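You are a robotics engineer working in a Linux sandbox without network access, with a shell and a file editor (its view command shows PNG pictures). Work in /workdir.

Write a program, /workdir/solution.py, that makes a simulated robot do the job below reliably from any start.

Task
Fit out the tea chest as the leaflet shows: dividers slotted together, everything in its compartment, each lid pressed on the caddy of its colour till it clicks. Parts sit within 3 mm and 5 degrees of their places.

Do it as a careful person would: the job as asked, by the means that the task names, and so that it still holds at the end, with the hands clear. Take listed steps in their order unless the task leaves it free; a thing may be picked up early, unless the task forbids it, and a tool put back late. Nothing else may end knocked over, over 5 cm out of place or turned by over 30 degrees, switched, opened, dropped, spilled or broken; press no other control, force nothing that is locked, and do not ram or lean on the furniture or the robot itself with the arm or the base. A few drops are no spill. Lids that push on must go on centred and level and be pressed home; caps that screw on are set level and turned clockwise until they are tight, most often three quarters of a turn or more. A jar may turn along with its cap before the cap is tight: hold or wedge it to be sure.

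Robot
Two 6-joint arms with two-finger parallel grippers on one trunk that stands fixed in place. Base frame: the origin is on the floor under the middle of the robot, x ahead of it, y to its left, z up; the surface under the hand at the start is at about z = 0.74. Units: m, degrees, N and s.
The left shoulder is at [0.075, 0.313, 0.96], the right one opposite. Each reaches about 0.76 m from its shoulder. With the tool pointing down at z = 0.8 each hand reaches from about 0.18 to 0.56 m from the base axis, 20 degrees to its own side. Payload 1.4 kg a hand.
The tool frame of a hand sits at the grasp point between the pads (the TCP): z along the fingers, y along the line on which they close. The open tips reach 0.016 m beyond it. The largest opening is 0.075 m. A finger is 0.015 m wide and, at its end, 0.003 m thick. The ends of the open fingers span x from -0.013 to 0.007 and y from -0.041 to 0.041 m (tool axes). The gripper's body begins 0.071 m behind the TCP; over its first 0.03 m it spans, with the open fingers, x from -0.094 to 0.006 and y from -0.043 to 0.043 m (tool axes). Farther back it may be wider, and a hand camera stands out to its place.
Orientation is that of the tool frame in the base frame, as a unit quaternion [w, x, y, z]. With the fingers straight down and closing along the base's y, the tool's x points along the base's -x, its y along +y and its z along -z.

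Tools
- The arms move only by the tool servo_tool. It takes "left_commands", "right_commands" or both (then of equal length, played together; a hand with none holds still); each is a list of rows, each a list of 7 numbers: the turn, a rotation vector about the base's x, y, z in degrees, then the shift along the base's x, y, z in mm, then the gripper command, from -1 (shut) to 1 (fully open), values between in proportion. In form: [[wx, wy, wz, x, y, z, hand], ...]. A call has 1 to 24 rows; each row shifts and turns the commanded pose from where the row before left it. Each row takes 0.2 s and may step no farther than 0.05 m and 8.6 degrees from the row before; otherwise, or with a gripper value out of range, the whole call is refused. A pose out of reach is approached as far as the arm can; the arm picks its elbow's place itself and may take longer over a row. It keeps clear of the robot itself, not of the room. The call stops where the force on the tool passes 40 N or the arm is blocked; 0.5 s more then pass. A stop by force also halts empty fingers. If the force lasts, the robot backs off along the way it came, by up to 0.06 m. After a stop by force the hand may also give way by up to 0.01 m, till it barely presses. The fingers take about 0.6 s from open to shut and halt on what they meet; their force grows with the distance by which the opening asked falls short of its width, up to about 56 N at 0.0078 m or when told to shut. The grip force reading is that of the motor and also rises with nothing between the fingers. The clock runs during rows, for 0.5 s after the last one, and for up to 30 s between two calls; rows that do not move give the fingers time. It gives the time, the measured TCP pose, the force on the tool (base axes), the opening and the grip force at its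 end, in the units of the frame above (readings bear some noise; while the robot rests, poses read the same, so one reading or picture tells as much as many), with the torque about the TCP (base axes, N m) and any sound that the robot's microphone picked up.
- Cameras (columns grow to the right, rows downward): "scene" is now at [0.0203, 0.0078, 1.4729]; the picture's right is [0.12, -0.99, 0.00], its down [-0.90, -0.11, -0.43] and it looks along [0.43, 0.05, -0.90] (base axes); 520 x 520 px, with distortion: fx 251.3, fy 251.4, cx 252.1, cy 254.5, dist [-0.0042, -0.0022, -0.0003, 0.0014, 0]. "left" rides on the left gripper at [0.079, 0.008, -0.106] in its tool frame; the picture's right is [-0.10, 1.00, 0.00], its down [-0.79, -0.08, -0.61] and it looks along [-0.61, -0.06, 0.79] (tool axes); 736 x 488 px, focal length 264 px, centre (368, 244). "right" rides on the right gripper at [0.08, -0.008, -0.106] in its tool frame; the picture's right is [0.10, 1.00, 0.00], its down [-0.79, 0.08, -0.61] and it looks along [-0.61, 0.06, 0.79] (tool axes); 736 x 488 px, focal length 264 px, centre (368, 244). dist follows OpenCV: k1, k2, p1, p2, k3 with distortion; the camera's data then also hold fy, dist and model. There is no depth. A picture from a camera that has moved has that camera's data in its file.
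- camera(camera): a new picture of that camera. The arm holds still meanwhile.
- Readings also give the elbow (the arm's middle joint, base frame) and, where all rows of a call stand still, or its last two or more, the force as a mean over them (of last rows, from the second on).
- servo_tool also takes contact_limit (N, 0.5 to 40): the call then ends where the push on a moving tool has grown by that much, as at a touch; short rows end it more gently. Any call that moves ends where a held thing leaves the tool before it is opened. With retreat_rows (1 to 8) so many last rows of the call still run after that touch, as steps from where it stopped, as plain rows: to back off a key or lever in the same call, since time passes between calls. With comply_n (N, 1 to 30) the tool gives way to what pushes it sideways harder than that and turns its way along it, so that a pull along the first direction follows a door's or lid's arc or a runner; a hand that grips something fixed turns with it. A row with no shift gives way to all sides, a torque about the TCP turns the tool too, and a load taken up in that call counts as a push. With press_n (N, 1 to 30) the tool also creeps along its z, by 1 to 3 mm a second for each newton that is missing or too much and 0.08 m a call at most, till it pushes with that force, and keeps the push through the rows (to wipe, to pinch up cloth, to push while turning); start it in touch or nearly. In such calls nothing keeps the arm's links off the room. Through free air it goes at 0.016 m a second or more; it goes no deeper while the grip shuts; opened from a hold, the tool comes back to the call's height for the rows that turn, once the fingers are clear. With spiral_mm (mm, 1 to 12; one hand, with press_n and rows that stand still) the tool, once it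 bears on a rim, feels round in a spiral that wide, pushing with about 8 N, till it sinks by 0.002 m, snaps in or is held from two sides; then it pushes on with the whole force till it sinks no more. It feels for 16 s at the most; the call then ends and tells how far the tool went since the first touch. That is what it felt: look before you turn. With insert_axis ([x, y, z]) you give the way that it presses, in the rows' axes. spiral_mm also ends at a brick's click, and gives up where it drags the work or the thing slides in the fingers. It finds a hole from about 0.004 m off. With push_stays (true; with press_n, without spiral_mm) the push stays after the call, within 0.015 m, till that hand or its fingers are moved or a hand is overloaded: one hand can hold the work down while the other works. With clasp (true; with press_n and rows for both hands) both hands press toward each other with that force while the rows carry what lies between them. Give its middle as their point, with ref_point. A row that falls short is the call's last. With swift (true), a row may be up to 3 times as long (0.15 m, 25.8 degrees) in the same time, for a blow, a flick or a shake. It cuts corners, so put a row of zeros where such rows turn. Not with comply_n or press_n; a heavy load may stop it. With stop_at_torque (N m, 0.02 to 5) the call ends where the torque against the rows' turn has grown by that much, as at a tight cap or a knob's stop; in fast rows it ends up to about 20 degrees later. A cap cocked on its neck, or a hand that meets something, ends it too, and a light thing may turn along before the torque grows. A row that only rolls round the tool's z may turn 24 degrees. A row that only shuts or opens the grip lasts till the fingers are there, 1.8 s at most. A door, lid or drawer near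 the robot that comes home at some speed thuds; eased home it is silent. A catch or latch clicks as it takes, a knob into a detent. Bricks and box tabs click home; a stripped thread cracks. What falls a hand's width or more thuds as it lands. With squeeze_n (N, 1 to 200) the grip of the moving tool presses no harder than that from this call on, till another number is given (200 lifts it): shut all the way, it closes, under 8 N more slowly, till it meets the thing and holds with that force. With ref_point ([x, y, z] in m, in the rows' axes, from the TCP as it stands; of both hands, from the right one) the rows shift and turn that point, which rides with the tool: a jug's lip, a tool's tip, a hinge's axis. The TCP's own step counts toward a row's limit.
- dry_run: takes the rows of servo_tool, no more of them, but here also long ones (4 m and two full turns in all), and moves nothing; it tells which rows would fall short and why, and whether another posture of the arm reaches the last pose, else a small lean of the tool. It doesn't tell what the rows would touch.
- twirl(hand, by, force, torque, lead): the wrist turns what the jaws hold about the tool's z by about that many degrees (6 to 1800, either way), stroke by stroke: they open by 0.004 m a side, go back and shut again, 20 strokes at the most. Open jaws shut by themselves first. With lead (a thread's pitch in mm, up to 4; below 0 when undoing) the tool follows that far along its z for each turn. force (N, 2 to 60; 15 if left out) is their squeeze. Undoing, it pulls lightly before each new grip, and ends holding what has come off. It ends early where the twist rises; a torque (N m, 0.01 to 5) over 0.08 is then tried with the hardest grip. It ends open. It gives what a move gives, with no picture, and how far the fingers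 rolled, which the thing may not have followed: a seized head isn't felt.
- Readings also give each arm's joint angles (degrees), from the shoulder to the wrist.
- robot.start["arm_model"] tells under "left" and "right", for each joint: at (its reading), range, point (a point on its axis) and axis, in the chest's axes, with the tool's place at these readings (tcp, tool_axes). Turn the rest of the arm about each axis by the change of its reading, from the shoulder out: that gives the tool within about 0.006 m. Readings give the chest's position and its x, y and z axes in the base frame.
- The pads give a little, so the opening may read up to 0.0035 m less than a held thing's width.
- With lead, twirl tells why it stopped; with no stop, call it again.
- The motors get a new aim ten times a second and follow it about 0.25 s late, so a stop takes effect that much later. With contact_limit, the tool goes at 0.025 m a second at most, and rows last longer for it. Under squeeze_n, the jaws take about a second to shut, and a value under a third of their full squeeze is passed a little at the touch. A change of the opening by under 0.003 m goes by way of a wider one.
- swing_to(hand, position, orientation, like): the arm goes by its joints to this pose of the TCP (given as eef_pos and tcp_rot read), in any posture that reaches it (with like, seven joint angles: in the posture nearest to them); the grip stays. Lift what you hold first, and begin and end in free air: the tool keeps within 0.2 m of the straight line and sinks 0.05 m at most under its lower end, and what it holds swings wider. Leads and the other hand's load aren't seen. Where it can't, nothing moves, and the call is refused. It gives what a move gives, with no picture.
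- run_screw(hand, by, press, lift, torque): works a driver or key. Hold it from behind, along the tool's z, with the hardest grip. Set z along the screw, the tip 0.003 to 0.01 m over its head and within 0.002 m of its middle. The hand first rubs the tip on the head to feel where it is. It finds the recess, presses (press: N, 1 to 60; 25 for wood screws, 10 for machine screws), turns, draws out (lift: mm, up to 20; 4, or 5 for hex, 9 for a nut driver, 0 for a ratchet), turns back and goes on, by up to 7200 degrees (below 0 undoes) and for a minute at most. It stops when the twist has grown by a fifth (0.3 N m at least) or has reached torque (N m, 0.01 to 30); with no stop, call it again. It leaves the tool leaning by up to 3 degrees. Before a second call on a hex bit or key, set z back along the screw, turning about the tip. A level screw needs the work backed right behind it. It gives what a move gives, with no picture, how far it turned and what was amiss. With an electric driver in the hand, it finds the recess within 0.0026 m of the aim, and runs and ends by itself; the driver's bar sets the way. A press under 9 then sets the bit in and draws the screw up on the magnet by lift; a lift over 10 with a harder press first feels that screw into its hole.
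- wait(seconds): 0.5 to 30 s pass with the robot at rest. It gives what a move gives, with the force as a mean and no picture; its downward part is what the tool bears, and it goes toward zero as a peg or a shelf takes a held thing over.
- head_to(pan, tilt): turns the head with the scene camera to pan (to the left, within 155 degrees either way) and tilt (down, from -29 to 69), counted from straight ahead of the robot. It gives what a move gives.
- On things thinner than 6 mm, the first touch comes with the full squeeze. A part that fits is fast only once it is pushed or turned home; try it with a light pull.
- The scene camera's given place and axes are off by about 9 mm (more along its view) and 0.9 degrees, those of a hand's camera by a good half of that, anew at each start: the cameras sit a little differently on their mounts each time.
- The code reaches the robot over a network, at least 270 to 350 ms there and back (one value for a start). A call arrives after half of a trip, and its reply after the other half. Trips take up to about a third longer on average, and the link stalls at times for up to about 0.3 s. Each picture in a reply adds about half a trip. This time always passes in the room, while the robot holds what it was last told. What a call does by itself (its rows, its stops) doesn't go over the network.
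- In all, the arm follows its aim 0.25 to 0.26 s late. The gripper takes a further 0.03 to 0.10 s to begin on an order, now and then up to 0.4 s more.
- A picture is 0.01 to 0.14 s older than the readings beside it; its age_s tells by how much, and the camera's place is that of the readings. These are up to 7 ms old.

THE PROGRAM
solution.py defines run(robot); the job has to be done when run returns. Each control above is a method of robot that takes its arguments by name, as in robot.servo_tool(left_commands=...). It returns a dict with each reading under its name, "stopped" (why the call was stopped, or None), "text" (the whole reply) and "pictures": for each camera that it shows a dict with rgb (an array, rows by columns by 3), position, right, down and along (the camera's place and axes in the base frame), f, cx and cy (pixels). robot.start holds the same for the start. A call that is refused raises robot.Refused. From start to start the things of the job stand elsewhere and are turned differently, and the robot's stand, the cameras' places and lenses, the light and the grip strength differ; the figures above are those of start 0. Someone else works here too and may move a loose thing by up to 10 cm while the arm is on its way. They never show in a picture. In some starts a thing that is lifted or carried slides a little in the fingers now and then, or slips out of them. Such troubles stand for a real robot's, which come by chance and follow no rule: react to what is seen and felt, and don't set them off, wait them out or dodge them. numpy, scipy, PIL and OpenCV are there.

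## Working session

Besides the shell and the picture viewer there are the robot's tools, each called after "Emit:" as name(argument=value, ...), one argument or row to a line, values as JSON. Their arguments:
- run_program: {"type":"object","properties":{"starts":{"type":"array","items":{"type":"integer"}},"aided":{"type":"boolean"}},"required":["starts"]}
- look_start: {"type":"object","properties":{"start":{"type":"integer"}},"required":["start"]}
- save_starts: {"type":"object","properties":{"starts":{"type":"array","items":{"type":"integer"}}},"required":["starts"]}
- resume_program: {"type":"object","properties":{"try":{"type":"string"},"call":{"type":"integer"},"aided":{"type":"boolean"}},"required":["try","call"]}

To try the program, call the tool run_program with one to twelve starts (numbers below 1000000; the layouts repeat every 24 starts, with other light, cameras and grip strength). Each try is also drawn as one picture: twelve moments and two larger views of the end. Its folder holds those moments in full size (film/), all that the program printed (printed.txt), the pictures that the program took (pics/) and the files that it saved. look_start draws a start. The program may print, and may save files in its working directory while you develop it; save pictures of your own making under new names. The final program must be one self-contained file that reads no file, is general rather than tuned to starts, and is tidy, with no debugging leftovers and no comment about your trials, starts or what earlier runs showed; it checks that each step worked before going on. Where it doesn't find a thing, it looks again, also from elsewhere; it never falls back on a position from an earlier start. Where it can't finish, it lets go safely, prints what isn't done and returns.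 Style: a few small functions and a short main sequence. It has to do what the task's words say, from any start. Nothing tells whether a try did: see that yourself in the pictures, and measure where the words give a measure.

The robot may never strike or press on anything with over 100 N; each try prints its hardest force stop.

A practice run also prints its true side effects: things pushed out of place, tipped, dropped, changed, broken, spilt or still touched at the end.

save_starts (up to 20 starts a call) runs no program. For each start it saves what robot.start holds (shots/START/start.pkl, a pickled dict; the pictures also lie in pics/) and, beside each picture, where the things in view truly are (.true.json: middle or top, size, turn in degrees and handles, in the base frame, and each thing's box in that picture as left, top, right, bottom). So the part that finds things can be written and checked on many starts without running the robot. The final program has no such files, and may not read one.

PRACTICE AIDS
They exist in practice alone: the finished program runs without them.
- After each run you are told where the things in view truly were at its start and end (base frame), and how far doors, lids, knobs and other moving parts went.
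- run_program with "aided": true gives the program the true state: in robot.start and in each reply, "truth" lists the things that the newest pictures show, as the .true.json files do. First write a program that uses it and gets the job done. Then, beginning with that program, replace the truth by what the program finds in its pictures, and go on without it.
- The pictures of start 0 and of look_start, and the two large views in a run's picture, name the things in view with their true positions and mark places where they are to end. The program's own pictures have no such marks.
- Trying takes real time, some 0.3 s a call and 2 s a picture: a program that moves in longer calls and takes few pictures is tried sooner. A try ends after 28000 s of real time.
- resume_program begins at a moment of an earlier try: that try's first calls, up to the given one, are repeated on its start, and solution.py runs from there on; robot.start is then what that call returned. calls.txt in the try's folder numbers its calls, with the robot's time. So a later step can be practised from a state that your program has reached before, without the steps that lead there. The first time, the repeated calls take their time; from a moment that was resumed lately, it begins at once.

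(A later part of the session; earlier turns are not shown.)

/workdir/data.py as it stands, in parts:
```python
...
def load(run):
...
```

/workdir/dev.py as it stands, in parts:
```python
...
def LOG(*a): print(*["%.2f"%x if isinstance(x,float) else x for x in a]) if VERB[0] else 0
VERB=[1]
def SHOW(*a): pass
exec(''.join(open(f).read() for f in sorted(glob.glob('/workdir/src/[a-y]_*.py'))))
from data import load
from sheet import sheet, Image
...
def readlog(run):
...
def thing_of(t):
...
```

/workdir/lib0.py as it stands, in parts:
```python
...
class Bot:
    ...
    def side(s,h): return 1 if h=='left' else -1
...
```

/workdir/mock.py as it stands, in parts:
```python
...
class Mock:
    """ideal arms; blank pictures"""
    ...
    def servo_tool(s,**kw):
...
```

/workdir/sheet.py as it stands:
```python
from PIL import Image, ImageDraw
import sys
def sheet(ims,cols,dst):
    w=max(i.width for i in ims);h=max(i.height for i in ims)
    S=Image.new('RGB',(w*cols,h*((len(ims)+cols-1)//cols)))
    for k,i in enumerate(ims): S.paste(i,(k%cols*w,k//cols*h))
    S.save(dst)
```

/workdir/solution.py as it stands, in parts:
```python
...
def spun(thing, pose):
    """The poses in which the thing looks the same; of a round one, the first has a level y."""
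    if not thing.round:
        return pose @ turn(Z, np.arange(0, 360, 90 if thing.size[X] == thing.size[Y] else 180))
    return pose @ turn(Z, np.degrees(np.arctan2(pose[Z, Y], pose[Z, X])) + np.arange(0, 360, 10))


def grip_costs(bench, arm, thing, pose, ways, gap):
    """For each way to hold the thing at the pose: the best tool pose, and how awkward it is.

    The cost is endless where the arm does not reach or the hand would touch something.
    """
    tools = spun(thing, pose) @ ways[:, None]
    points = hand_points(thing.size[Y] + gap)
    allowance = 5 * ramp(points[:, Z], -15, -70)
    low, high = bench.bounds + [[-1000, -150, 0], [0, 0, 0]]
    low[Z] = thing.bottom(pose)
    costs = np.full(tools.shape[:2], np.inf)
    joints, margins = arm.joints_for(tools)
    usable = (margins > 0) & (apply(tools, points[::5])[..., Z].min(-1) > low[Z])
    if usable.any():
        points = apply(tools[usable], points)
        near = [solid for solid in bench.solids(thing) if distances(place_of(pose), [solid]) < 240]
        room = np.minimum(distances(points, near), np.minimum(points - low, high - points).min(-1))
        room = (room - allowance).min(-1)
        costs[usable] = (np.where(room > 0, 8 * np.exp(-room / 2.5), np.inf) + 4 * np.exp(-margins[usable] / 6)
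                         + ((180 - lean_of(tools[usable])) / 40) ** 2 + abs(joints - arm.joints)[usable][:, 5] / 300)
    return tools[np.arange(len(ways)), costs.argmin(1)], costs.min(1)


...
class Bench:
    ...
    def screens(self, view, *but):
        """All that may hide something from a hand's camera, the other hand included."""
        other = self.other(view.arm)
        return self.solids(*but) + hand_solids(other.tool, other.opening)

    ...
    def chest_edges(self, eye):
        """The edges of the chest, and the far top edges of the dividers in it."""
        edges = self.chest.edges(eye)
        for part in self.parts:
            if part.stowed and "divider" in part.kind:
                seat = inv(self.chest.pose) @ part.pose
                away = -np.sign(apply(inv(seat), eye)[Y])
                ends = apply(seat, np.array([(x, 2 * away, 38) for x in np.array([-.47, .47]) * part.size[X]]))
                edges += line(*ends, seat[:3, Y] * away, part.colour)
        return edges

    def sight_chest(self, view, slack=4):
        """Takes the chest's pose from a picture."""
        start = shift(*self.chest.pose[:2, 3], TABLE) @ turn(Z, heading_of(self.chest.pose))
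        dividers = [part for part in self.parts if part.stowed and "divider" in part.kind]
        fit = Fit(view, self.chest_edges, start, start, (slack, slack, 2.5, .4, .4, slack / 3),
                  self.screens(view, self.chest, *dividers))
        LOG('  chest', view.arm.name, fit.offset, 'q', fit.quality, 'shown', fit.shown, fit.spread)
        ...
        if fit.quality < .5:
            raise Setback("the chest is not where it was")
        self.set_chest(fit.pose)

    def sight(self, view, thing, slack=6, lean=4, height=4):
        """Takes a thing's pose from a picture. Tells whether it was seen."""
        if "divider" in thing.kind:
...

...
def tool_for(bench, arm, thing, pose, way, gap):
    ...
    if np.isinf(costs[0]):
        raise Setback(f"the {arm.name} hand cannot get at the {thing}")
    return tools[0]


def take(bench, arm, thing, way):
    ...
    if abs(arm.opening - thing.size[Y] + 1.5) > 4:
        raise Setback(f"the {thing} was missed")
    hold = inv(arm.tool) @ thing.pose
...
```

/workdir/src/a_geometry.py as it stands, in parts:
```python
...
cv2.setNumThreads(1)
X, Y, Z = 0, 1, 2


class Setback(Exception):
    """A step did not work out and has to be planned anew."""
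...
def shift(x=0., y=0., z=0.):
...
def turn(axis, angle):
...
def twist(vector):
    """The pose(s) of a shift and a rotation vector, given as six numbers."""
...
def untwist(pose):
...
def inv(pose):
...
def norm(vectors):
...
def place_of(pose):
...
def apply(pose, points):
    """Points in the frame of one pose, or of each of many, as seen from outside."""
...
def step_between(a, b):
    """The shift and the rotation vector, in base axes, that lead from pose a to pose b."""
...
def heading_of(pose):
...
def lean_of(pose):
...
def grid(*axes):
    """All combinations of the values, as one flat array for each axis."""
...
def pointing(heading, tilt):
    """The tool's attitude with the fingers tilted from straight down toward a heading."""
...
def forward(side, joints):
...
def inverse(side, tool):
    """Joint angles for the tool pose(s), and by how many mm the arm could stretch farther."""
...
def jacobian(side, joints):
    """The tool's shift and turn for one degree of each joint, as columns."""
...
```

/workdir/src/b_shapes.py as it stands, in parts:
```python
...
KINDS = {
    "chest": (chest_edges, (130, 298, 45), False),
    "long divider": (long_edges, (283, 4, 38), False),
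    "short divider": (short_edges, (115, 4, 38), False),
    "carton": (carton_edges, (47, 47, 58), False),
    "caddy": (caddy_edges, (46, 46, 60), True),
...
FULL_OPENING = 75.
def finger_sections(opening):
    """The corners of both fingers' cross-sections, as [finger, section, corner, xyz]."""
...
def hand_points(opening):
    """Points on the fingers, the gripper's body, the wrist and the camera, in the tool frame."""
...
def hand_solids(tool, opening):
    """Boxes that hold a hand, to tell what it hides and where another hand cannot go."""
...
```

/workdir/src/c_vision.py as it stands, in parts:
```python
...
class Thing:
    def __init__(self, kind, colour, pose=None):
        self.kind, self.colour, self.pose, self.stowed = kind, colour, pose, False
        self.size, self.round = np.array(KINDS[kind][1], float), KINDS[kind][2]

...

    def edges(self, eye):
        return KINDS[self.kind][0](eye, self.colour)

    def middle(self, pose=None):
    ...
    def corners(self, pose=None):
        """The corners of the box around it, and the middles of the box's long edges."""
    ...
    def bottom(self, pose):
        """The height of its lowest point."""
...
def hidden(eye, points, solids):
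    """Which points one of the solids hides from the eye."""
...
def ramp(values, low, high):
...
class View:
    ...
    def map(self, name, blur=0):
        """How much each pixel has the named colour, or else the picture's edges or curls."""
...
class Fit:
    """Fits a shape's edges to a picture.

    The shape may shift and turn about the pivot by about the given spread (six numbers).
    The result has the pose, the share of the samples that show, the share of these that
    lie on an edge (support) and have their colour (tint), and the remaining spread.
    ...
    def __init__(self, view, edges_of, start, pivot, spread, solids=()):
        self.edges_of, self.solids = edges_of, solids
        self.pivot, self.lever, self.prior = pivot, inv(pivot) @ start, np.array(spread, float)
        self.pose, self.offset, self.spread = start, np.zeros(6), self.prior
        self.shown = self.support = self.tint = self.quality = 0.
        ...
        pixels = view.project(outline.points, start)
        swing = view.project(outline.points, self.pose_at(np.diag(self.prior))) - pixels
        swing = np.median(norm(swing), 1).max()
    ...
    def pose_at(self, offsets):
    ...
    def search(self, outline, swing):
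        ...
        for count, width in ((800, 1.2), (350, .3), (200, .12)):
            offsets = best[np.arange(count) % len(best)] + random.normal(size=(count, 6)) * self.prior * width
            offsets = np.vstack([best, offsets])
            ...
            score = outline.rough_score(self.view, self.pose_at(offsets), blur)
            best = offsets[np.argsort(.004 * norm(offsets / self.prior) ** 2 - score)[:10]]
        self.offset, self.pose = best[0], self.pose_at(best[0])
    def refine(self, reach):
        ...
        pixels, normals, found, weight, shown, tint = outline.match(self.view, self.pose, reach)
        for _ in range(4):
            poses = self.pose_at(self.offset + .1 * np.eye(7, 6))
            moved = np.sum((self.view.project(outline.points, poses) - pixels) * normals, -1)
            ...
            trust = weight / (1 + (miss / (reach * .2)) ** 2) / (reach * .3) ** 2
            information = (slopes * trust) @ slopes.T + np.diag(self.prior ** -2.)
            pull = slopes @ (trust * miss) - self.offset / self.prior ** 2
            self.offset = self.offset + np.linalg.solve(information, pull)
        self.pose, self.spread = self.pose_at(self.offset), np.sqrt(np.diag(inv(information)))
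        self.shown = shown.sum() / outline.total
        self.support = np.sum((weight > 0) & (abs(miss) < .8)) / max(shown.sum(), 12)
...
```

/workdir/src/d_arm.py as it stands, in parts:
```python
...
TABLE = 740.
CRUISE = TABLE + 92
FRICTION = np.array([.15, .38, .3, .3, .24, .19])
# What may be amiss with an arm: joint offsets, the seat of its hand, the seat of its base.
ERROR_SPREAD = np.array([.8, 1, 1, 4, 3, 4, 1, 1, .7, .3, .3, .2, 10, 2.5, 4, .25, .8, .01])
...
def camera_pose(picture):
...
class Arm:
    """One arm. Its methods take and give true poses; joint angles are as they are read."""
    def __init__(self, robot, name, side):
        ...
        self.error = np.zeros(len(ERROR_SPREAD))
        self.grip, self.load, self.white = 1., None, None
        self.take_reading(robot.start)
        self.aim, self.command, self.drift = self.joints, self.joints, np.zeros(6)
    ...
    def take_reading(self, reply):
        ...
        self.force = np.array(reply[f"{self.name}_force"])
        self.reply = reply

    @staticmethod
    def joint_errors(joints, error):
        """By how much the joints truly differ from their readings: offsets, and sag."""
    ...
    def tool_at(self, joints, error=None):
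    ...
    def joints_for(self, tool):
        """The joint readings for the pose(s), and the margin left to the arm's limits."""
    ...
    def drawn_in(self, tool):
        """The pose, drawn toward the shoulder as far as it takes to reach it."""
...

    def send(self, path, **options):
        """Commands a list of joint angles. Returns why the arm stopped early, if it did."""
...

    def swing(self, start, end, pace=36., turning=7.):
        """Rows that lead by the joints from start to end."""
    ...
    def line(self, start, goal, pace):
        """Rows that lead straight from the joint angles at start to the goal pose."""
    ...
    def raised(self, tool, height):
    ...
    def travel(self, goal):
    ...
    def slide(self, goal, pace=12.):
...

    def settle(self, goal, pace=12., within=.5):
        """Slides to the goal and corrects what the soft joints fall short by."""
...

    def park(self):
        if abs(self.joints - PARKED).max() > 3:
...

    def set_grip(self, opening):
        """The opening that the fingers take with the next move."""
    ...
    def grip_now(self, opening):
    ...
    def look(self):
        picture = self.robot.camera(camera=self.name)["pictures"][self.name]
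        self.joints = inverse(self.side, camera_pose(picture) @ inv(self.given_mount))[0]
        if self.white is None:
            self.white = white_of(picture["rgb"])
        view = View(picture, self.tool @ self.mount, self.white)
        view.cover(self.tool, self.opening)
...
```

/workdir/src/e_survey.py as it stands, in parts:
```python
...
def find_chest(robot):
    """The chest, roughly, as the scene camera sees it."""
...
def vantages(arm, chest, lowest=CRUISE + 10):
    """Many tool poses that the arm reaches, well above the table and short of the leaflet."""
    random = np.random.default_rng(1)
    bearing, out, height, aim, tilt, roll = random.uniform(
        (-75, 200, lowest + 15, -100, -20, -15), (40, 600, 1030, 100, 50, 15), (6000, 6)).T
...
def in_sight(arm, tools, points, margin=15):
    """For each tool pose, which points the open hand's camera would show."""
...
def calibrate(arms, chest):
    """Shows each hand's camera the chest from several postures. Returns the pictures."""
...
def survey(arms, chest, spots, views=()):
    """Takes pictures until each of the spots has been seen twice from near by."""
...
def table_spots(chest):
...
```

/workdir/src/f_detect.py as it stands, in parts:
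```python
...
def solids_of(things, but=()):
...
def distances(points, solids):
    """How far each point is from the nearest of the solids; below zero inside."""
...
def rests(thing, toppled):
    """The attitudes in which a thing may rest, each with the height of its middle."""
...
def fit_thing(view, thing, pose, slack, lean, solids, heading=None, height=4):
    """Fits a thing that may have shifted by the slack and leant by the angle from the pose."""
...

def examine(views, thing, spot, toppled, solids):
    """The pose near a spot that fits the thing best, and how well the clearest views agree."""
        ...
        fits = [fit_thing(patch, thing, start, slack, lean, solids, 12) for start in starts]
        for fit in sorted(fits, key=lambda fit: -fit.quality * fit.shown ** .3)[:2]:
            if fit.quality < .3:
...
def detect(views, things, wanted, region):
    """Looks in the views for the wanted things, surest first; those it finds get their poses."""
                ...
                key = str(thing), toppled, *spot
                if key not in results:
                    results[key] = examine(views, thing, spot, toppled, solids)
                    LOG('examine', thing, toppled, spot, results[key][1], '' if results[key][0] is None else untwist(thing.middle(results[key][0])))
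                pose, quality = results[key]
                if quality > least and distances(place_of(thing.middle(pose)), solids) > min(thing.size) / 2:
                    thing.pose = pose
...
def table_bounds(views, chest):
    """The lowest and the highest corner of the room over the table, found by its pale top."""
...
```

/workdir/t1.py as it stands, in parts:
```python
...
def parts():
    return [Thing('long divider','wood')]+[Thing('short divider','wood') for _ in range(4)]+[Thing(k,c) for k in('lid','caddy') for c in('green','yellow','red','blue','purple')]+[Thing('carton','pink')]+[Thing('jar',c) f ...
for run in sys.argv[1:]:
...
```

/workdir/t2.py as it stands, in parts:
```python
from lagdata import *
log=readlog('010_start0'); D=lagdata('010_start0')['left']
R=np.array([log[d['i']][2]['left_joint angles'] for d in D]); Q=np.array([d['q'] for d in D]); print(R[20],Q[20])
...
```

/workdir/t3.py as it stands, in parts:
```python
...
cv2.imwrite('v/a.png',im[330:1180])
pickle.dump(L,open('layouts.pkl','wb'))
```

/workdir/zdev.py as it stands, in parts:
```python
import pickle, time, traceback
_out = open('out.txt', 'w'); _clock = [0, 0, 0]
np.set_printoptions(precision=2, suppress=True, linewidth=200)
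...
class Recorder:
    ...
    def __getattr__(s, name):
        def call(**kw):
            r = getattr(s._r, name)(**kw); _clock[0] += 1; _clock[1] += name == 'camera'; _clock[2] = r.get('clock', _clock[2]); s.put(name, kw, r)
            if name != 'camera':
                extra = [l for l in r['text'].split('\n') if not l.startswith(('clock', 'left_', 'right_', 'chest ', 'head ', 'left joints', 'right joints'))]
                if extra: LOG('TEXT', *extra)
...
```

View /workdir/start0/pics/000_scene.png

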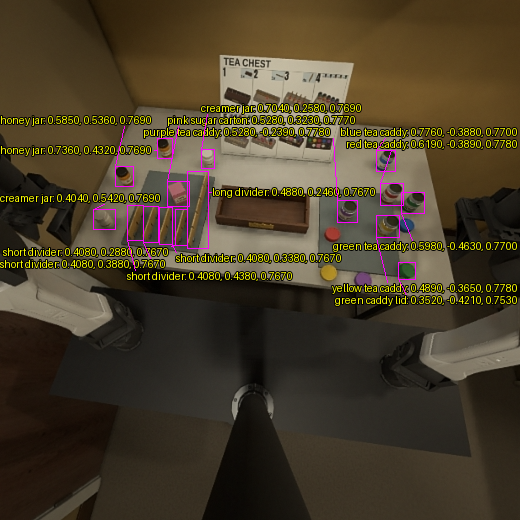

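```bash
cd /workdir; cp -r src old/src_c3; python3 - <<'E'
import re
def sub(f,a,b,n=1):
    s=open(f).read(); assert s.count(a)>=1,(f,a); open(f,'w').write(s.replace(a,b) if n==0 else s.replace(a,b,n))
f='src/c_vision.py'
sub(f,'''    The shape may shift and turn about the pivot by about the given spread (six numbers).
''','''    The shape may shift and turn about the pivot by about the given spread: six numbers, or
    the spread that an earlier fit has left.
''')
sub(f,'''        self.pivot, self.lever, self.prior = pivot, inv(pivot) @ start, np.array(spread, float)
''','''        self.pivot, self.lever = pivot, inv(pivot) @ start
        self.prior = np.diag(spread) if np.ndim(spread) == 1 else spread
''')
sub(f,'self.pose_at(np.diag(self.prior))','self.pose_at(self.prior)')
sub(f,'random.normal(size=(count, 6)) * self.prior * width','random.normal(size=(count, 6)) @ self.prior * width')
sub(f,'norm(offsets / self.prior) ** 2','norm(offsets @ inv(self.prior)) ** 2')
sub(f,'''        for _ in range(4):
            poses = self.pose_at''','''        stiffness = inv(self.prior.T @ self.prior)
        for _ in range(4):
            poses = self.pose_at''')
sub(f,'+ np.diag(self.prior ** -2.)','+ stiffness')
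sub(f,'- self.offset / self.prior ** 2','- stiffness @ self.offset')
sub(f,'''        self.pose, self.spread = self.pose_at(self.offset), np.sqrt(np.diag(inv(information)))
''','''        self.pose = self.pose_at(self.offset)
        self.spread = np.linalg.cholesky(inv(information) + np.diag([.1] * 3 + [.01] * 3)).T
''')
sub(f,'''        self.kind, self.colour, self.pose, self.stowed = kind, colour, pose, False
''','''        self.kind, self.colour, self.pose = kind, colour, pose
        self.stowed, self.last_seen = False, None
''')
sub(f,'''    def edges(self, eye):
        return KINDS''','''    def lose(self, reason):
        """Notes that the thing has to be looked for. Returns the setback that this is."""
        self.pose, self.stowed, self.last_seen = None, False, place_of(self.middle())
        return Setback(f"the {self} {reason}")

    def edges(self, eye):
        return KINDS''')

f='src/d_arm.py'
sub(f,'''FRICTION = np.array([.15, .38, .3, .3, .24, .19])
''','''# By how many degrees each joint trails its command through friction, and gives under 1 N m.
FRICTION = np.array([.15, .38, .3, .3, .24, .19])
SOFTNESS = np.array([1., 1, 1, 4.2, 4.2, 4.2])
''')
s=open(f).read()
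a=s.index('    def send(self'); b=s.index('    def swing(self')
s=s[:a]+'''    def send(self, path):
        """Commands a list of joint angles, and makes sure of the load."""
        path = [self.command, *path]
        path = [self.command] + [row for a, b in zip(path, path[1:]) for row in self.swing(a, b, 48, 8.4)]
        poses = forward(self.side, np.array(path))
        rows = [[*map(float, step[3:]), *map(float, step[:3]), self.grip]
                for step in step_between(poses[:-1], poses[1:])]
        for first in range(0, len(rows), 24):
            reply = self.robot.servo_tool(**{f"{self.name}_commands": rows[first:first + 24]})
            self.take_reading(reply)
            self.command = path[min(first + 24, len(rows))]
            self.clicked |= "click" in reply["text"]
            if reply["stopped"]:
                self.rebase()
            if self.load and self.opening < .7 * self.load[0].size[Y] - 1.5:
                thing, self.load = self.load[0], None
                raise thing.lose("has slipped out")
            if reply["stopped"]:
                raise Setback(f"the {self.name} arm was stopped: {reply['stopped']}")

    def rebase(self):
        """Lets the place where the arm has come to rest count as its aim."""
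        self.aim, self.command = self.joints, self.joints + self.drift

    def push(self, path):
        """Leads the joints along a path, each commanded ahead by what friction holds back."""
        commands = []
        for joints in path:
            self.drift = np.clip(self.drift + 8 * (joints - self.aim), -FRICTION, FRICTION)
            self.aim = joints
            commands.append(joints + self.drift)
        self.send(commands + commands[-1:])

    def move(self, path):
        """Follows a path through free air."""
        self.push(path)
        miss = step_between(self.tool, self.tool_at(self.aim))
        LOG('  move', self.name, len(path), 'miss', -miss, 'F', self.force)
        self.rebase()
        if norm(miss[:3]) > 35:
            raise Setback(f"the {self.name} arm did not get where it was sent")

'''+s[b:]
a=s.index('    def settle(self'); b=s.index('    def park(self')
s=s[:a]+'''    def settle(self, goal, within=.5, tries=8):
        """Nudges the load, or else the fingertips, to the goal; the height may be less exact."""
        points = self.load[0].corners(self.load[1]) if self.load else np.array([[0, 0, 16.]])
        for _ in range(tries):
            miss = apply(goal, points) - apply(self.tool, points)
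            if (np.maximum(norm(miss[:, :2]), abs(miss[:, Z]) - 1) < within + norm(points) / 200).all():
                break
            aim = self.drawn_in(shift(z=-np.clip(miss[:, Z].mean(), -.7, .7)) @ goal)
            self.send([self.command + .8 * (self.joints_for(aim)[0] - self.joints)])
            self.drift = np.clip(self.command - self.joints, -FRICTION, FRICTION)
            self.rebase()
            LOG('    nudge', step_between(goal, self.tool))

    def lean(self, *goals, pace=6.):
        """Aims at goals, one after the other, that something may be in the way of."""
        path = [self.aim]
        for goal in goals:
            path += self.line(path[-1], goal, pace)
        self.push(path[1:])
        LOG('  lean', self.name, len(path) - 1, 'miss', step_between(goals[-1], self.tool), 'F', self.force, self.reply[f'{self.name}_wrist_torque'])

    def press(self, force):
        """Pushes straight down with the force, till the next move."""
        give = SOFTNESS * np.degrees(jacobian(self.side, self.joints)[Z]) * -force / 1000
        self.send([*np.linspace(self.command, self.aim + self.drift + give, 7)[[1, 2, 3, 4, 5, 6, 6, 6]]])
        LOG('  press', force, 'miss', step_between(self.tool_at(self.aim), self.tool), 'F', self.force, self.clicked)

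'''+s[b:]
s=s.replace('''        self.grip, self.load, self.white = 1., None, None
''','''        self.grip, self.load, self.white, self.clicked = 1., None, None, False
''').replace('''        self.reply = reply
''','''        self.reply = reply
        if self.load:
            self.load[0].pose = self.tool @ self.load[1]
''').replace('''    def set_grip(self''','''    def holding(self, pose):
        """The tool pose at which the load has the given pose."""
        return pose @ inv(self.load[1])

    def set_grip(self''')
s=s.replace('''        self.joints = inverse(self.side, camera_pose(picture) @ inv(self.given_mount))[0]
''','''        self.joints = inverse(self.side, camera_pose(picture) @ inv(self.given_mount))[0]
        if self.load:
            self.load[0].pose = self.tool @ self.load[1]
''')
open(f,'w').write(s)

f='src/e_survey.py'
sub(f,'''    random = np.random.default_rng(1)
    bearing, out, height, aim, tilt, roll = random.uniform(''','''    bearing, out, height, aim, tilt, roll = RANDOM.uniform(''')
sub('src/a_geometry.py','X, Y, Z = 0, 1, 2\n','X, Y, Z = 0, 1, 2\nRANDOM = np.random.default_rng(1)\n')

f='src/f_detect.py'
sub(f,'''def examine(views''','''def overlaps(thing, pose, solids):
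    return distances(place_of(thing.middle(pose)), solids) < min(thing.size) / 2


def examine(views''')
sub(f,'''        for fit in sorted(fits, key''','''        fits = [fit for fit in fits if not overlaps(thing, fit.pose, solids)]
        for fit in sorted(fits, key''')
sub(f,'''                if key not in results:
''','''                if key not in results or results[key][1] and overlaps(thing, results[key][0], solids):
''')
sub(f,'if quality > least and distances(place_of(thing.middle(pose)), solids) > min(thing.size) / 2:','if quality > least and not overlaps(thing, pose, solids):')
E
cat > src/g_plan.py <<'E'


# ---------------------------------------------------------------- planning grips

PINCH = 8.
# For each kind: the height of the fingertips over its foot, and the grip's place along it.
GRIPS = {"long divider": (21, -112), "short divider": (21, -29), "carton": (42, 0),
         "caddy": (41, 0), "jar": (43, 0), "lid": (2.5, 0)}
PICK_GAP, RELEASE_GAP = 18., 7.
RELAY_COST = 4.


def ways_to_hold(thing):
    """Tool poses in the thing's frame, and what speaks against each.

    A thing is held by its top, or by the very fingertips if it is far off, or by its side.
    """
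    def by_top(tilts, pinch, height):
        attitudes = pointing(0, tilts) @ shift(z=-pinch)
        tips = apply(attitudes, finger_sections(0)[0, 0])[..., Z].min(1)
        return shift(x=GRIPS[thing.kind][1], z=height - tips) @ attitudes

    groups = [(by_top(np.arange(-40, 71, 5), PINCH, GRIPS[thing.kind][0]), 0)]
    if "divider" not in thing.kind:
        groups += [(by_top(np.arange(45, 76, 3), pinch, thing.size[Z] - 9), pinch - 8) for pinch in (13, 18, 23)]
    if "divider" not in thing.kind and lean_of(thing.pose) > 45:
        groups += [(shift(z=thing.size[Z] * .58) @ pointing(0, np.arange(-175, 180, 10)) @ shift(z=-PINCH - 3), 0)]
    return np.concatenate([ways for ways, _ in groups]), np.concatenate([[cost] * len(ways) for ways, cost in groups])


def spun(thing, pose):
    """The poses in which the thing looks the same; of a round one, the first has a level y."""
    if not thing.round:
        return pose @ turn(Z, np.arange(0, 360, 90 if thing.size[X] == thing.size[Y] else 180))
    level = np.degrees(np.arctan2(pose[Z, Y], pose[Z, X]))
    return pose @ turn(Z, level + np.arange(0, 360, 10 if lean_of(pose) < 45 else 180))


def grip_costs(bench, arm, thing, pose, ways):
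    """For each way to hold the thing at the pose: the best tool pose, and how awkward it is.

    The cost is endless where the arm does not reach or the hand would touch something.
    """
    tools = spun(thing, pose) @ ways[:, None]
    points = hand_points(thing.size[Y] + bench.gap_at(pose))
    allowance = 5 * ramp(points[:, Z], -15, -70)
    low, high = bench.bounds + [[-1000, -150, 0], [0, 0, 0]]
    low[Z] = min(thing.bottom(pose), TABLE + 10)
    costs = np.full(tools.shape[:2], np.inf)
    joints, margins = arm.joints_for(tools)
    usable = (margins > 0) & (apply(tools, points[::5])[..., Z].min(-1) > low[Z])
    if usable.any():
        points = apply(tools[usable], points)
        near = [solid for solid in bench.solids(thing) if distances(place_of(pose), [solid]) < 240]
        room = np.minimum(distances(points, near), (high - points).min(-1))
        room = (np.minimum(room, (points - low).min(-1) * 2) - allowance).min(-1)
        costs[usable] = (np.where(room > 0, 8 * np.exp(-room / 2.5), np.inf) + 4 * np.exp(-margins[usable] / 6)
                         + ((180 - lean_of(tools[usable])) / 40) ** 2 + abs(joints[usable][:, 5]) / 300)
    return tools[np.arange(len(ways)), costs.argmin(1)], costs.min(1)


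def stops_for(bench, thing):
    """Poses in which the thing may be put down on the free strip in front of the chest."""
    if "divider" in thing.kind:
        return []
    spots = apply(bench.chest.pose, np.transpose(grid((-175, -125), np.arange(-130, 131, 65), [20])))
    spots = spots[(distances(spots, bench.solids(thing)) > 45) & (spots[:, X] > bench.bounds[0, X] + 40)]
    places = [(spot, rest) for spot in spots for rest in rests(thing, False)]
    if lean_of(thing.pose) > 45:
        places += [(spot, rest) for spot in spots[1:4] for rest in rests(thing, True)[:12]]
    return [shift(*spot[:2], TABLE + height) @ attitude @ shift(z=-thing.size[Z] / 2)
            for spot, (attitude, height) in places]


class Plan:
    """How a thing best gets to its goal: at once, or by way of stops on the table."""

    def __init__(self, bench, thing, goal):
        self.bench, self.thing = bench, thing
        self.ways, self.penalties = ways_to_hold(thing)
        self.poses = [goal] + stops_for(bench, thing)
        costs = np.array([[self.putting(arm, k, self.ways)[1] + self.penalties for arm in bench.arms]
                          for k in range(len(self.poses))])
        self.remaining = np.array([0] + [np.inf] * (len(costs) - 1))
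        for _ in range(4):
            self.onward = (costs + self.remaining[:, None, None]).min(0)
            self.remaining[1:] = RELAY_COST + (costs[1:] + self.onward).min((1, 2))

    def putting(self, arm, k, ways):
        tools, costs = grip_costs(self.bench, arm, self.thing, self.poses[k], ways)
        if k == 0:
            costs = 2 * costs + 20 * ramp(180 - lean_of(tools), 30, 70)
        return tools, costs

    def taking(self, arm):
        """What it costs to begin with this arm, the way to hold the thing, and the tool pose."""
        tools, costs = grip_costs(self.bench, arm, self.thing, self.thing.pose, self.ways)
        costs += self.penalties + self.onward[self.bench.arms.index(arm)]
        return costs.min(), self.ways[costs.argmin()], tools[costs.argmin()]

    def destination(self, arm):
        """Where the arm had best put the thing as it now holds it, and whether that is the goal."""
        options = [self.putting(arm, k, inv(arm.load[1])[None]) for k in range(len(self.poses))]
        costs = np.array([cost[0] for _, cost in options]) + np.minimum(self.remaining, 99)
        if np.isinf(costs.min()):
            raise Setback(f"the {arm.name} hand has no way to put the {self.thing} down")
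        return options[costs.argmin()][0][0] @ arm.load[1], costs.argmin() == 0
E
cat > src/h_bench.py <<'E'


# ---------------------------------------------------------------- the bench

FLOOR, DEPTH, LID_SEAT = 7., 38., 48.
TEAS = ("green", "yellow", "red", "blue", "purple")
ROW = (112, 56, 0, -56, -112)
# The leaflet, in its order: what goes where in the chest.
LEAFLET = (
    [("long divider", "wood", shift(z=FLOOR) @ turn(Z, 90))]
    + [("short divider", "wood", shift(0, y, FLOOR)) for y in (-84, -28, 28, 84)]
    + [("caddy", tea, shift(28, y, FLOOR)) for tea, y in zip(TEAS, ROW)]
    + [("lid", tea, shift(28, y, FLOOR + LID_SEAT)) for tea, y in zip(TEAS, ROW)]
    + [("carton", "pink", shift(-28, 0, FLOOR))]
    + [("jar", colour, shift(-28, y, FLOOR))
       for colour, y in (("amber", -112), ("white", -56), ("white", 56), ("amber", 112))])


class Slot:
    """A place in the chest, and the part that has been put there."""

    def __init__(self, kind, colour, place):
        self.kind, self.colour, self.place, self.part = kind, colour, place, None

    def __str__(self):
        return f"{self.colour} {self.kind} at y = {self.place[Y, 3]:.0f} mm"

    def filled(self):
        return self.part is not None and self.part.stowed

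    def miss(self, chest):
        """How far the part is off its place, in mm; a degree counts as 0.6 mm."""
        off = inv(chest.pose @ self.place) @ self.part.pose
        heading = 0 if self.part.round else abs((heading_of(off) + 45) % 90 - 45)
        return max(norm(place_of(off)), .6 * lean_of(off), .6 * heading)


class Bench:
    """The arms, and what is known of the table: the chest, the parts, and their slots."""

    def __init__(self, robot):
        self.arms = [Arm(robot, "left", 1), Arm(robot, "right", -1)]
        self.slots = [Slot(*entry) for entry in LEAFLET]
        self.parts = [Thing(kind, colour) for kind, colour, _ in LEAFLET]
        self.robot, self.chest, self.bounds = robot, None, None

    def get_to_know(self):
        """Calibrates the arms, and finds the chest, the table's edges and the parts."""
        for arm in self.arms:
            arm.park()
        self.chest = find_chest(self.robot)
        views = survey(self.arms, self.chest, table_spots(self.chest), calibrate(self.arms, self.chest))
        self.bounds = table_bounds(views, self.chest)
        detect(views, [self.chest] + self.parts, self.parts, np.minimum(self.bounds[:, :2], 860).T)
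        LOG('bounds', self.bounds - place_of(self.chest.pose), 'missing', [str(part) for part in self.parts if part.pose is None])

    def search(self, thing):
        """Looks for a thing around where it was last seen, or else all over the table."""
        spots, region = table_spots(self.chest), np.minimum(self.bounds[:, :2], 860)
        if thing.last_seen is not None:
            spots = spots[norm((spots - thing.last_seen)[:, :2]) < 140]
            region = np.clip(thing.last_seen[:2] + [[-180], [180]], *region)
            thing.last_seen = None
        for arm in self.arms:
            arm.set_grip(FULL_OPENING)
            arm.park()
        detect(survey(self.arms, self.chest, spots), [self.chest] + self.parts, [thing], region.T)
        LOG('search', thing, None if thing.pose is None else untwist(thing.pose))
        if thing.pose is None:
            raise Setback(f"the {thing} is not to be seen")

    def other(self, arm):
        return self.arms[arm is self.arms[0]]

    def part(self, kind, colour):
        return next(part for part in self.parts if (part.kind, part.colour) == (kind, colour))

    def solids(self, *but):
        return solids_of([self.chest] + self.parts, but)

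    def screens(self, view, *but):
        """All that may hide something from a hand's camera, the other hand included."""
        other = self.other(view.arm)
        return self.solids(*but) + hand_solids(other.tool, other.opening)

    def gap_at(self, pose):
        """By how much the fingers may open wider than a thing at the pose."""
        inside = (abs(place_of(inv(self.chest.pose) @ pose))[:2] < self.chest.size[:2] / 2).all()
        return RELEASE_GAP if inside else PICK_GAP

    def set_chest(self, pose):
        for part in self.parts:
            if part.stowed:
                part.pose = pose @ inv(self.chest.pose) @ part.pose
        self.chest.pose = pose

    def dividers(self):
        return [part for part in self.parts if part.stowed and "divider" in part.kind]

    def chest_edges(self, eye):
        """The edges of the chest, and the far top edges of the dividers in it."""
        edges = self.chest.edges(eye)
        for part in self.dividers():
            seat = inv(self.chest.pose) @ part.pose
            away = -np.sign(apply(inv(seat), eye)[Y])
            ends = apply(seat, np.array([(x * part.size[X], 2 * away, DEPTH) for x in (-.47, .47)]))
            edges += line(*ends, seat[:3, Y] * away, part.colour)
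        return edges

    def chest_in(self, view):
        """The chest's pose as the picture shows it."""
        start = shift(*self.chest.pose[:2, 3], TABLE) @ turn(Z, heading_of(self.chest.pose))
        screens = self.screens(view, self.chest, *self.dividers())
        for slack in (4, 15):
            fit = Fit(view, self.chest_edges, start, start, (slack, slack, 2.5, .4, .4, slack / 3), screens)
            LOG('  chest', view.arm.name, fit.offset, 'q', fit.quality, 'shown', fit.shown, norm(fit.spread.T))
            SHOW(view, fit, 'chest')
            if fit.quality > .55:
                return fit.pose
        raise Setback("the chest is not where it was")

    def look_at_chest(self, arm):
        view = arm.look()
        self.set_chest(self.chest_in(view))
        return view

    def sight(self, view, thing, slack, lean, height):
        """Takes a thing's pose from a picture."""
        lean = min(lean, 1 if "divider" in thing.kind else 90)
        fit = fit_thing(view, thing, thing.pose, slack, lean, self.screens(view, thing), height=height)
        LOG('  sight', thing, fit.offset, 'q', fit.quality, 'shown', fit.shown, norm(fit.spread.T))
        SHOW(view, fit, str(thing))
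        if fit.quality < .45 or fit.shown < .15:
            raise thing.lose("is not where it was")
        thing.pose = fit.pose

    def measure(self, arm, watcher=None):
        """Takes from pictures where the chest is, and how the arm's load sits in its fingers."""
        views = [self.look_at_chest(arm)]
        if watcher:
            views.insert(0, watcher.look())
            views[0].pose = self.chest.pose @ inv(self.chest_in(views[0])) @ views[0].pose
        thing, pinch = arm.load[0], arm.tool @ shift(z=PINCH)
        for spread in ((3, .7, 3, .6, 4, .6), (8, 1, 8, 1, 12, 1)):
            seen = False
            for view in views:
                fit = Fit(view, thing.edges, thing.pose, pinch, spread, self.screens(view, thing))
                LOG('  load', thing, 'by', view.arm.name, fit.offset, 'q', fit.quality, 'shown', fit.shown, norm(fit.spread.T))
                SHOW(view, fit, 'load')
                if fit.quality > .55:
                    thing.pose, spread, seen = fit.pose, fit.spread, True
            if seen:
                arm.load = thing, inv(arm.tool) @ thing.pose
                TRUTH('held', self, thing)
                return views[-1]
        raise Setback(f"the {thing} is not to be seen in the fingers")
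E
cat > src/i_skills.py <<'E'


# ---------------------------------------------------------------- taking and placing

def take(bench, arm, plan):
    """Looks at the thing from above and from close by, and grips it."""
    thing = plan.thing
    bench.other(arm).park()
    arm.set_grip(FULL_OPENING)
    arm.travel(arm.raised(plan.taking(arm)[2], CRUISE))
    bench.sight(arm.look(), thing, 8, 4, 4)
    cost, way, grasp = plan.taking(arm)
    LOG('take', thing, arm.name, cost, 'tilt', 180 - lean_of(grasp), 180 - lean_of(way), 'at', untwist(thing.pose))
    if np.isinf(cost):
        raise Setback(f"the {arm.name} hand cannot get at the {thing}")
    thing.pose = grasp @ inv(way)
    opening = thing.size[Y] + bench.gap_at(thing.pose)
    tips = apply(grasp, finger_sections(opening)[:, 0].reshape(-1, 3))[:, Z].min()
    above = shift(z=2 * thing.middle()[Z, 3] - thing.bottom(thing.pose) + 9 - tips)
    arm.set_grip(opening)
    if norm(step_between(arm.tool, grasp)[3:]) > 15:
        arm.travel(above @ grasp)
    else:
        arm.slide(above @ grasp)
    bench.sight(arm.look(), thing, 3, 3, 2)
    grasp = thing.pose @ way
    arm.settle(above @ grasp, bench.gap_at(thing.pose) / 7, 5)
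    arm.slide(grasp, 8)
    arm.settle(grasp, 1.5, 3)
    arm.grip_now(0)
    LOG('gripped', thing, arm.opening, step_between(grasp, arm.tool))
    if abs(arm.opening - thing.size[Y] * .95) > 1 + thing.size[Y] * .1:
        arm.grip_now(opening)
        raise thing.lose("was missed")
    thing.stowed = False
    arm.load = thing, twist(untwist(inv(arm.tool) @ grasp) * [1, 0, 1, 0, 1, 0]) @ inv(way)


def let_go(bench, arm, stowed=False):
    """Opens the fingers as far as there is room, and draws the hand up."""
    thing, arm.load = arm.load[0], None
    thing.stowed = stowed
    arm.grip_now(thing.size[Y] + bench.gap_at(thing.pose))
    arm.move(arm.line(arm.aim, arm.raised(arm.tool, CRUISE), 10))


def put_down(bench, arm, pose):
    """Puts the load on the table."""
    thing = arm.load[0]
    arm.travel(arm.holding(shift(z=10) @ pose))
    arm.lean(arm.holding(shift(z=-2.5) @ pose), pace=4)
    let_go(bench, arm)
    thing.pose = shift(*(place_of(thing.pose) - place_of(pose))[:2]) @ pose


class Placing:
    """An arm bringing its load to a seat, which is a pose in the chest."""

    def __init__(self, bench, arm, seat):
        self.bench, self.arm, self.seat, self.thing = bench, arm, seat, arm.load[0]

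    def at(self, offset):
        """The tool pose at which the load is off its seat by the offset."""
        return self.arm.holding(self.bench.chest.pose @ self.seat @ offset)

    def over(self, height):
        return self.at(shift(z=height))

    def offset(self):
        return inv(self.bench.chest.pose @ self.seat) @ self.thing.pose

    def heights(self):
        """How high both ends of the load's foot are over the seat."""
        return apply(self.offset(), np.outer((-.5, .5), (self.thing.size[X], 0, 0)))[:, Z]

    def watcher(self):
        """Brings the other hand's camera to where it sees the load and the chest well."""
        watcher, holder = self.bench.other(self.arm), hand_solids(self.arm.tool, self.arm.opening)
        points = np.vstack([self.thing.corners(), self.bench.chest.corners()])
        tools = vantages(watcher, self.bench.chest)
        eyes = place_of(tools @ watcher.mount)
        merits = 300 * in_sight(watcher, tools, points).mean(1) - norm(eyes - points.mean(0))
        merits -= 1e3 * (distances(apply(tools, hand_points(FULL_OPENING)[::2]), holder + self.thing.solids()).min(1) < 60)
        best = np.argsort(-merits)[:40]
        watcher.set_grip(FULL_OPENING)
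        watcher.travel(tools[max(best, key=lambda k: merits[k] - 300 * hidden(eyes[k], points, holder).mean())])
        return watcher

    def slot_in(self):
        """Feels a divider's near end into its groove, then its far end, and pushes it down."""
        bench, arm, length = self.bench, self.arm, self.thing.size[X]

        def tipped(along, near, far, aside=0., sway=0.):
            return self.at(shift(along - length / 2, aside, DEPTH + near) @ turn(Z, np.degrees(sway / length))
                           @ turn(Y, np.degrees((near - far) / length)) @ shift(x=length / 2))

        watcher = self.watcher()
        for _ in range(4):
            arm.slide(tipped(1, 6, 17), 8)
            bench.measure(arm, watcher)
            LOG('hover', untwist(self.offset()), self.heights() - DEPTH)
            arm.settle(tipped(1, 3, 14))
            arm.lean(*[tipped(1, near, near + 11, aside) for near, aside in ((0, 0), (-1.5, 1), (-3, -1), (-7, 0))],
                     tipped(-2.5, -7, 4), pace=2)
            arm.lean(*[tipped(-2, -7, far, 0, sway) for far, sway in ((1, 0), (-1, 2), (-3, -2), (-5, 2), (-8, 0))], pace=2)
            bench.measure(arm, watcher)
            LOG('entered', untwist(self.offset()), self.heights() - DEPTH)
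            if self.heights().max() < DEPTH - 4:
                break
        else:
            raise Setback(f"the {self.thing} does not find its grooves")
        arm.lean(self.over(-3), pace=3)
        LOG('down', untwist(self.offset()), self.heights())
        let_go(bench, arm)
        self.thing.pose = bench.chest.pose @ self.seat
        view = bench.look_at_chest(watcher)
        self.thing.pose = bench.chest.pose @ self.seat
        fit = Fit(view, self.thing.edges, self.thing.pose, self.thing.middle(), (.5, .5, 4, .5, 3, .3),
                  bench.screens(view, self.thing))
        SHOW(view, fit, 'seated')
        self.thing.pose = fit.pose
        LOG('seated', untwist(self.offset()), self.heights(), fit.quality, fit.shown)
        if fit.quality < .4 or self.heights().max() > 2.5:
            raise Setback(f"the {self.thing} has not gone home")
        self.thing.pose, self.thing.stowed = bench.chest.pose @ self.seat, True

    def lower_in(self):
        """Lowers a caddy, a jar or the carton into its compartment."""
        self.arm.slide(self.over(DEPTH + 7))
        self.bench.measure(self.arm)
        self.arm.settle(self.over(DEPTH + 4))
        self.arm.lean(self.over(DEPTH - 9), pace=4)
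        if self.heights().mean() > DEPTH - 4:
            raise Setback(f"the {self.thing} has caught on an edge")
        self.arm.slide(self.over(3), 8)

    def press_on(self, view):
        """Sets a lid on its caddy, and presses it till it clicks."""
        bench, arm, caddy = self.bench, self.arm, self.bench.part("caddy", self.thing.colour)

        def on_caddy(height):
            return self.at(shift(*place_of(inv(bench.chest.pose @ self.seat) @ caddy.pose)[:2], height))

        bench.sight(view, caddy, 2, .5, .5)
        arm.slide(on_caddy(19))
        bench.measure(arm)
        arm.settle(on_caddy(15), .4)
        TRUTH('over', bench, self.thing)
        arm.clicked = False
        arm.lean(on_caddy(1), pace=2)
        LOG('on caddy', untwist(self.offset()))
        TRUTH('on', bench, self.thing)
        for force in (6, 12, 18, 24, 30):
            if not arm.clicked:
                arm.press(force)
                LOG('pressed', untwist(self.offset()))
                TRUTH('pressed', bench, self.thing)
        arm.lean(on_caddy(1), pace=2)
        if not arm.clicked:
            raise Setback(f"the {self.thing} does not click")

    def set_down(self):
        """Centres the load on its seat, lets it go, and looks where it has come to rest."""
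        bench, thing = self.bench, self.thing
        bench.look_at_chest(self.arm)
        self.arm.settle(self.over(1.5), .4)
        LOG('release', untwist(self.offset()))
        rest = shift(*self.offset()[:2, 3])
        let_go(bench, self.arm, stowed=True)
        thing.pose = bench.chest.pose @ self.seat @ rest
        check(bench, bench.look_at_chest(self.arm), thing)


def check(bench, view, thing):
    """Takes from a picture where a part stands in the chest; a lid has its caddy with it."""
    bench.sight(view, thing, 2.5, 1.5, .5)
    if thing.kind == "lid":
        bench.part("caddy", thing.colour).pose = thing.pose @ shift(z=-LID_SEAT)
    TRUTH('stowed', bench, thing)
E
cat > src/z_main.py <<'E'


# ---------------------------------------------------------------- the job

TOLERANCE = 2.


def choose(bench, slot):
    """The arm and the plan that fill the slot most easily."""
    parts = [part for part in bench.parts if (part.kind, part.colour) == (slot.kind, slot.colour)]
    parts = [slot.part] if slot.filled() else [part for part in parts if not part.stowed]
    if all(part.pose is None for part in parts):
        bench.search(max(parts, key=lambda part: part.last_seen is not None))
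    plans = [Plan(bench, part, bench.chest.pose @ slot.place) for part in parts if part.pose is not None]
    options = [(plan.taking(arm)[0], arm, plan) for plan in plans for arm in bench.arms]
    cost, arm, plan = min(options, key=lambda option: option[0])
    LOG('PLAN', slot, arm.name, cost)
    if np.isinf(cost):
        raise plan.thing.lose("is out of reach")
    return arm, plan


def advance(bench, slot):
    """Brings the slot's part one step on: to a stop on the table, into the chest, or to rights."""
    arm, amending = next((arm for arm in bench.arms if arm.load), None), slot.filled()
    if arm:
        plan = Plan(bench, arm.load[0], bench.chest.pose @ slot.place)
    else:
        arm, plan = choose(bench, slot)
        take(bench, arm, plan)
    pose, final = plan.destination(arm)
    if final and not amending:
        arm.travel(arm.raised(arm.holding(pose), CRUISE))
        view = bench.measure(arm)
        plan.poses[0] = bench.chest.pose @ slot.place
        pose, final = plan.destination(arm)
    LOG('destination', final, untwist(pose), 'tilt', 180 - lean_of(arm.holding(pose)))
    if not final:
        return put_down(bench, arm, pose)
    slot.part = plan.thing
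    placing = Placing(bench, arm, slot.place @ turn(Z, heading_of(inv(plan.poses[0]) @ pose)))
    if "divider" in slot.kind:
        return placing.slot_in()
    if not amending:
        placing.press_on(view) if slot.kind == "lid" else placing.lower_in()
    placing.set_down()


def fill(bench, slot):
    """Works on a slot till its part sits well. Tells whether it does."""
    for _ in range(10):
        if slot.filled() and slot.miss(bench.chest) < TOLERANCE + 3 * (slot.kind == "caddy"):
            LOG('DONE', slot, slot.miss(bench.chest))
            return True
        try:
            advance(bench, slot)
        except Setback as setback:
            LOG('SETBACK', setback)
            print(f"Trying again: {setback}.")
    return False


def run(robot):
    bench = Bench(robot)
    bench.get_to_know()
    for slot in MODE(bench.slots):
        if not fill(bench, slot):
            print(f"Not done: {slot}")
            break
    for arm in bench.arms:
        arm.park()
E
python3 - <<'E'
s=open('/workdir/zdev.py').read()
s=s.replace("r = getattr(s._r, name)(**kw); _clock[0]","r = getattr(s._r, name)(**kw); _last[0] = r; _clock[0]")
s=s.replace("_clock = [0, 0, 0]","_clock = [0, 0, 0]; _last = [None]")
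s=s.replace("'right joints'))]","'right joints', 'stops so far'))]")
s+='''
def TRUTH(tag, bench, thing):
    rel = untwist(inv(bench.chest.pose) @ thing.pose)
    T = [t for t in (_last[0].get('truth') or []) if t['name'].startswith({'amber': 'honey', 'white': 'creamer', 'wood': 'long'}.get(thing.colour, thing.colour)) or t['name'] == 'long divider']
    LOG('TRUTH', tag, thing, rel, [(t['name'], t['centre'], t['yaw'], t['tilt']) for t in T])
def MODE(slots):
    import os
    n = int(os.getcwd().split('start')[-1]) if 'start' in os.getcwd() else 0
    return [s for s in slots if 'divider' not in s.kind][:3] + slots[10:13] + slots[15:] if n >= 48 and n < 72 else slots
'''
open('/workdir/zdev.py','w').write(s)
s=open('/workdir/dev.py').read()
s=s.replace("def SHOW(*a): pass","def SHOW(*a): pass\ndef TRUTH(*a): pass\ndef MODE(s): return s")
open('/workdir/dev.py','w').write(s)
E
sh mk.sh; cat data.py; python3 - <<'E'
import json,glob
for f in sorted(glob.glob('/workdir/shots/4/pics/*.true.json')): print(f,[ (t['name'],t['centre']) for t in json.load(open(f)) if 'lid' in t['name']])
E
```

```text
import pickle,glob,cv2,numpy as np
def load(run):
    log=pickle.load(open(f'runs/{run}/log.pkl','rb'))
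    files=[f for f in sorted(glob.glob(f'runs/{run}/pics/*.png')) if not f.split('/')[-1].startswith('000_')]
    pics=[e for e in log if e[0]=='pic']
    assert len(files)==len(pics),(len(files),len(pics))
    out=[]
    for f,e in zip(files,pics):
        p=dict(e[3]); p.update(file=f,cam=e[1],tag=e[2],r=e[4],truth=e[5],cmd=e[6]); p['rgb']=cv2.imread(f)[:,:,::-1].copy(); out.append(p)
    return outTraceback (most recent call last):
  File "<stdin>", line 2, in <module>
TypeError: string indices must be integers, not 'str'
```

```bash
cd /workdir; cat > mock2.py <<'E'
from mock import *
import dev
exec(open('src/z_main.py').read(),dev.__dict__)
L=pickle.load(open('layouts.pkl','rb')); start=readlog('010_start0')[0][2]
def layout(k):
    T={(t['name'],tuple(np.round(t['centre'],2))):t for t in L[k]}
    for f in glob.glob(f'shots/{k}/pics/*.true.json'):
        j=json.load(open(f)); j=j if isinstance(j,list) else [v for v in j.values() if isinstance(v,list) and v and isinstance(v[0],dict)][0]
        for t in j:
            if not any(n==t['name'] and norm(np.array(c)-t['centre'])<.02 for n,c in T): T[t['name'],tuple(np.round(t['centre'],2))]=t
    out=[]
    for t in T.values():
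        th=thing_of(t)
        if not th: continue
        if th.kind=='lid': th.pose=shift(*th.pose[:2,3],t['foot_top_z'][0]*1000+(4 if t['tilt'] else 0))
        if t['tilt']>60: th.pose=th.middle()@turn(X,90)@shift(z=-th.size[2]/2)
        out.append(th)
    return out
def go(k):
    R=Mock(start); dev.Fit=FakeFit; dev.FRICTION[:]=0; dev.SOFTNESS[:]=0; b=dev.Bench(R); b.parts=layout(k)
    ld=b.part('long divider','wood'); b.chest=Thing('chest','brown',shift(ld.pose[0,3]+25.5,ld.pose[1,3]-213,740)); c=place_of(b.chest.pose)
    b.bounds=c+np.array([[-232,-600,0],[485,600,1000]])
    for a in b.arms: a.white=np.ones(3)
    ev=[]; cur=[None]
    R.width=lambda n:cur[0].size[1]-1
    def take(bench,arm,plan):
        cur[0]=plan.thing; _take(bench,arm,plan); ev.append('%s%d'%(arm.name[0],180-lean_of(arm.tool)))
    def let_go(bench,arm,stowed=False):
        ev.append('>%d '%(180-lean_of(arm.tool))); _let(bench,arm,stowed)
    _take,_let,_press=dev.take,dev.let_go,dev.Arm.press; dev.take,dev.let_go=take,let_go
    dev.Arm.press=lambda s,f:setattr(s,'clicked',True)
    def search(th): raise KeyError
    b.search=search; t=time.process_time(); out=[]
    for a in b.arms: a.park()
    for s in b.slots:
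        ev.clear()
        try: ok=dev.fill(b,s)
        except (KeyError,ValueError): ok=None
        if ok is None and not any((p.kind,p.colour)==(s.kind,s.colour) and not p.stowed for p in b.parts): continue
        out.append(('' if ok else '**')+s.colour[:2]+s.kind[:2]+':'+''.join(ev).strip().replace(' ',','))
    print(k,c[:2].round(),' '.join(out),'calls',R.calls,'pics',R.pics,'rows',R.rows,'cpu %d'%(time.process_time()-t),flush=True)
    dev.take,dev.let_go,dev.Arm.press=_take,_let,_press
VERB[0]=int(os.environ.get('V',0))
for k in sys.argv[1:]: go(int(k))
E
(timeout 550 python3 mock2.py 0 2 4 > v/m1.txt 2>&1 &  timeout 550 python3 mock2.py 1 5 8 > v/m2.txt 2>&1; wait); cat v/m1.txt v/m2.txt | cut -c1-700
```

```text
0 [514.  33.] wolo:l4>4 wosh:l24>24 wosh:l14>14 wosh:l9>9 wosh:l4>4 grca:r24>24,l20>20 yeca:r34>34 reca:r29>29 blca:r64>64,r24>24 puca:r19>19 grli:r0>0,l14>14 pica:l9>9 amja:l29>29 whja:l19>19 whja:l44>44,l19>19 amja:l54>54,l4>4 calls 246 pics 116 rows 1840 cpu 106
2 [ 514. -117.] wolo:r9>9 wosh:r19>19 wosh:r34>34 wosh:l29>29 wosh:l19>19 grca:r71>71,l29>29 yeca:r24>24 reca:r34>34 blca:r24>24 puca:r44>44,r9>9 grli:r24>24 pica:l9>9,r4>4 amja:l4>4,r4>4 whja:l5>5,r19>19 whja:l24>24 amja:l44>44,l19>19 calls 255 pics 118 rows 1970 cpu 142
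Trying again: the green lid is out of reach.
4 [514. -67.] wolo:l14>14 wosh:r34>34 wosh:l29>29 wosh:l19>19 wosh:l14>14 grca:r39>39 yeca:r29>29 reca:r24>24 blca:r24>24 puca:r9>9 **grli: pica:l29>29 amja:l29>29,r4>4 whja:l29>29 whja:l24>24 amja:l49>49,l9>9 calls 205 pics 104 rows 1498 cpu 104
1 [514. -67.] wolo:l14>14 wosh:r34>34 wosh:l29>29 wosh:l19>19 wosh:l14>14 grca:r29>29 yeca:r29>29 reca:r59>59,r19>19 blca:r29>29 puca:r9>9 grli:r29>29 pica:l20>20,r9>9 amja:l34>34,r4>4 whja:r29>29 whja:l19>19 amja:l44>45,l19>19 calls 236 pics 114 rows 1803 cpu 109
5 [514. 133.] wolo:l0>0 wosh:l9>9 wosh:l4>4 wosh:l4>4 wosh:l4>4 grca:r39>39,l9>9 yeca:r39>39,l9>9 reca:r44>44,l20>20 blca:r64>64,l20>20 puca:l24>24 grli:r24>24,l9>9 yeli:r24>24,l9>9 reli:l14>14 blli:l19>19 pica:l44>44,l4>4 amja:l14>14 whja:l29>29 whja:l29>29 amja:l49>40,l4>4 calls 317 pics 140 rows 2472 cpu 124
8 [ 514. -117.] wolo:r9>9 wosh:r19>19 wosh:r34>34 wosh:l29>29 wosh:l19>19 grca:r29>29 yeca:r71>71,r24>24 reca:r19>19 blca:r44>44,r9>9 puca:r29>29 grli:r34>34 yeli:r19>19 reli:r14>14 blli:r9>9 pica:l44>44,r4>4 amja:r19>19 whja:l4>4,r29>29 whja:l29>29 amja:r34>34 calls 268 pics 132 rows 2020 cpu 137
```

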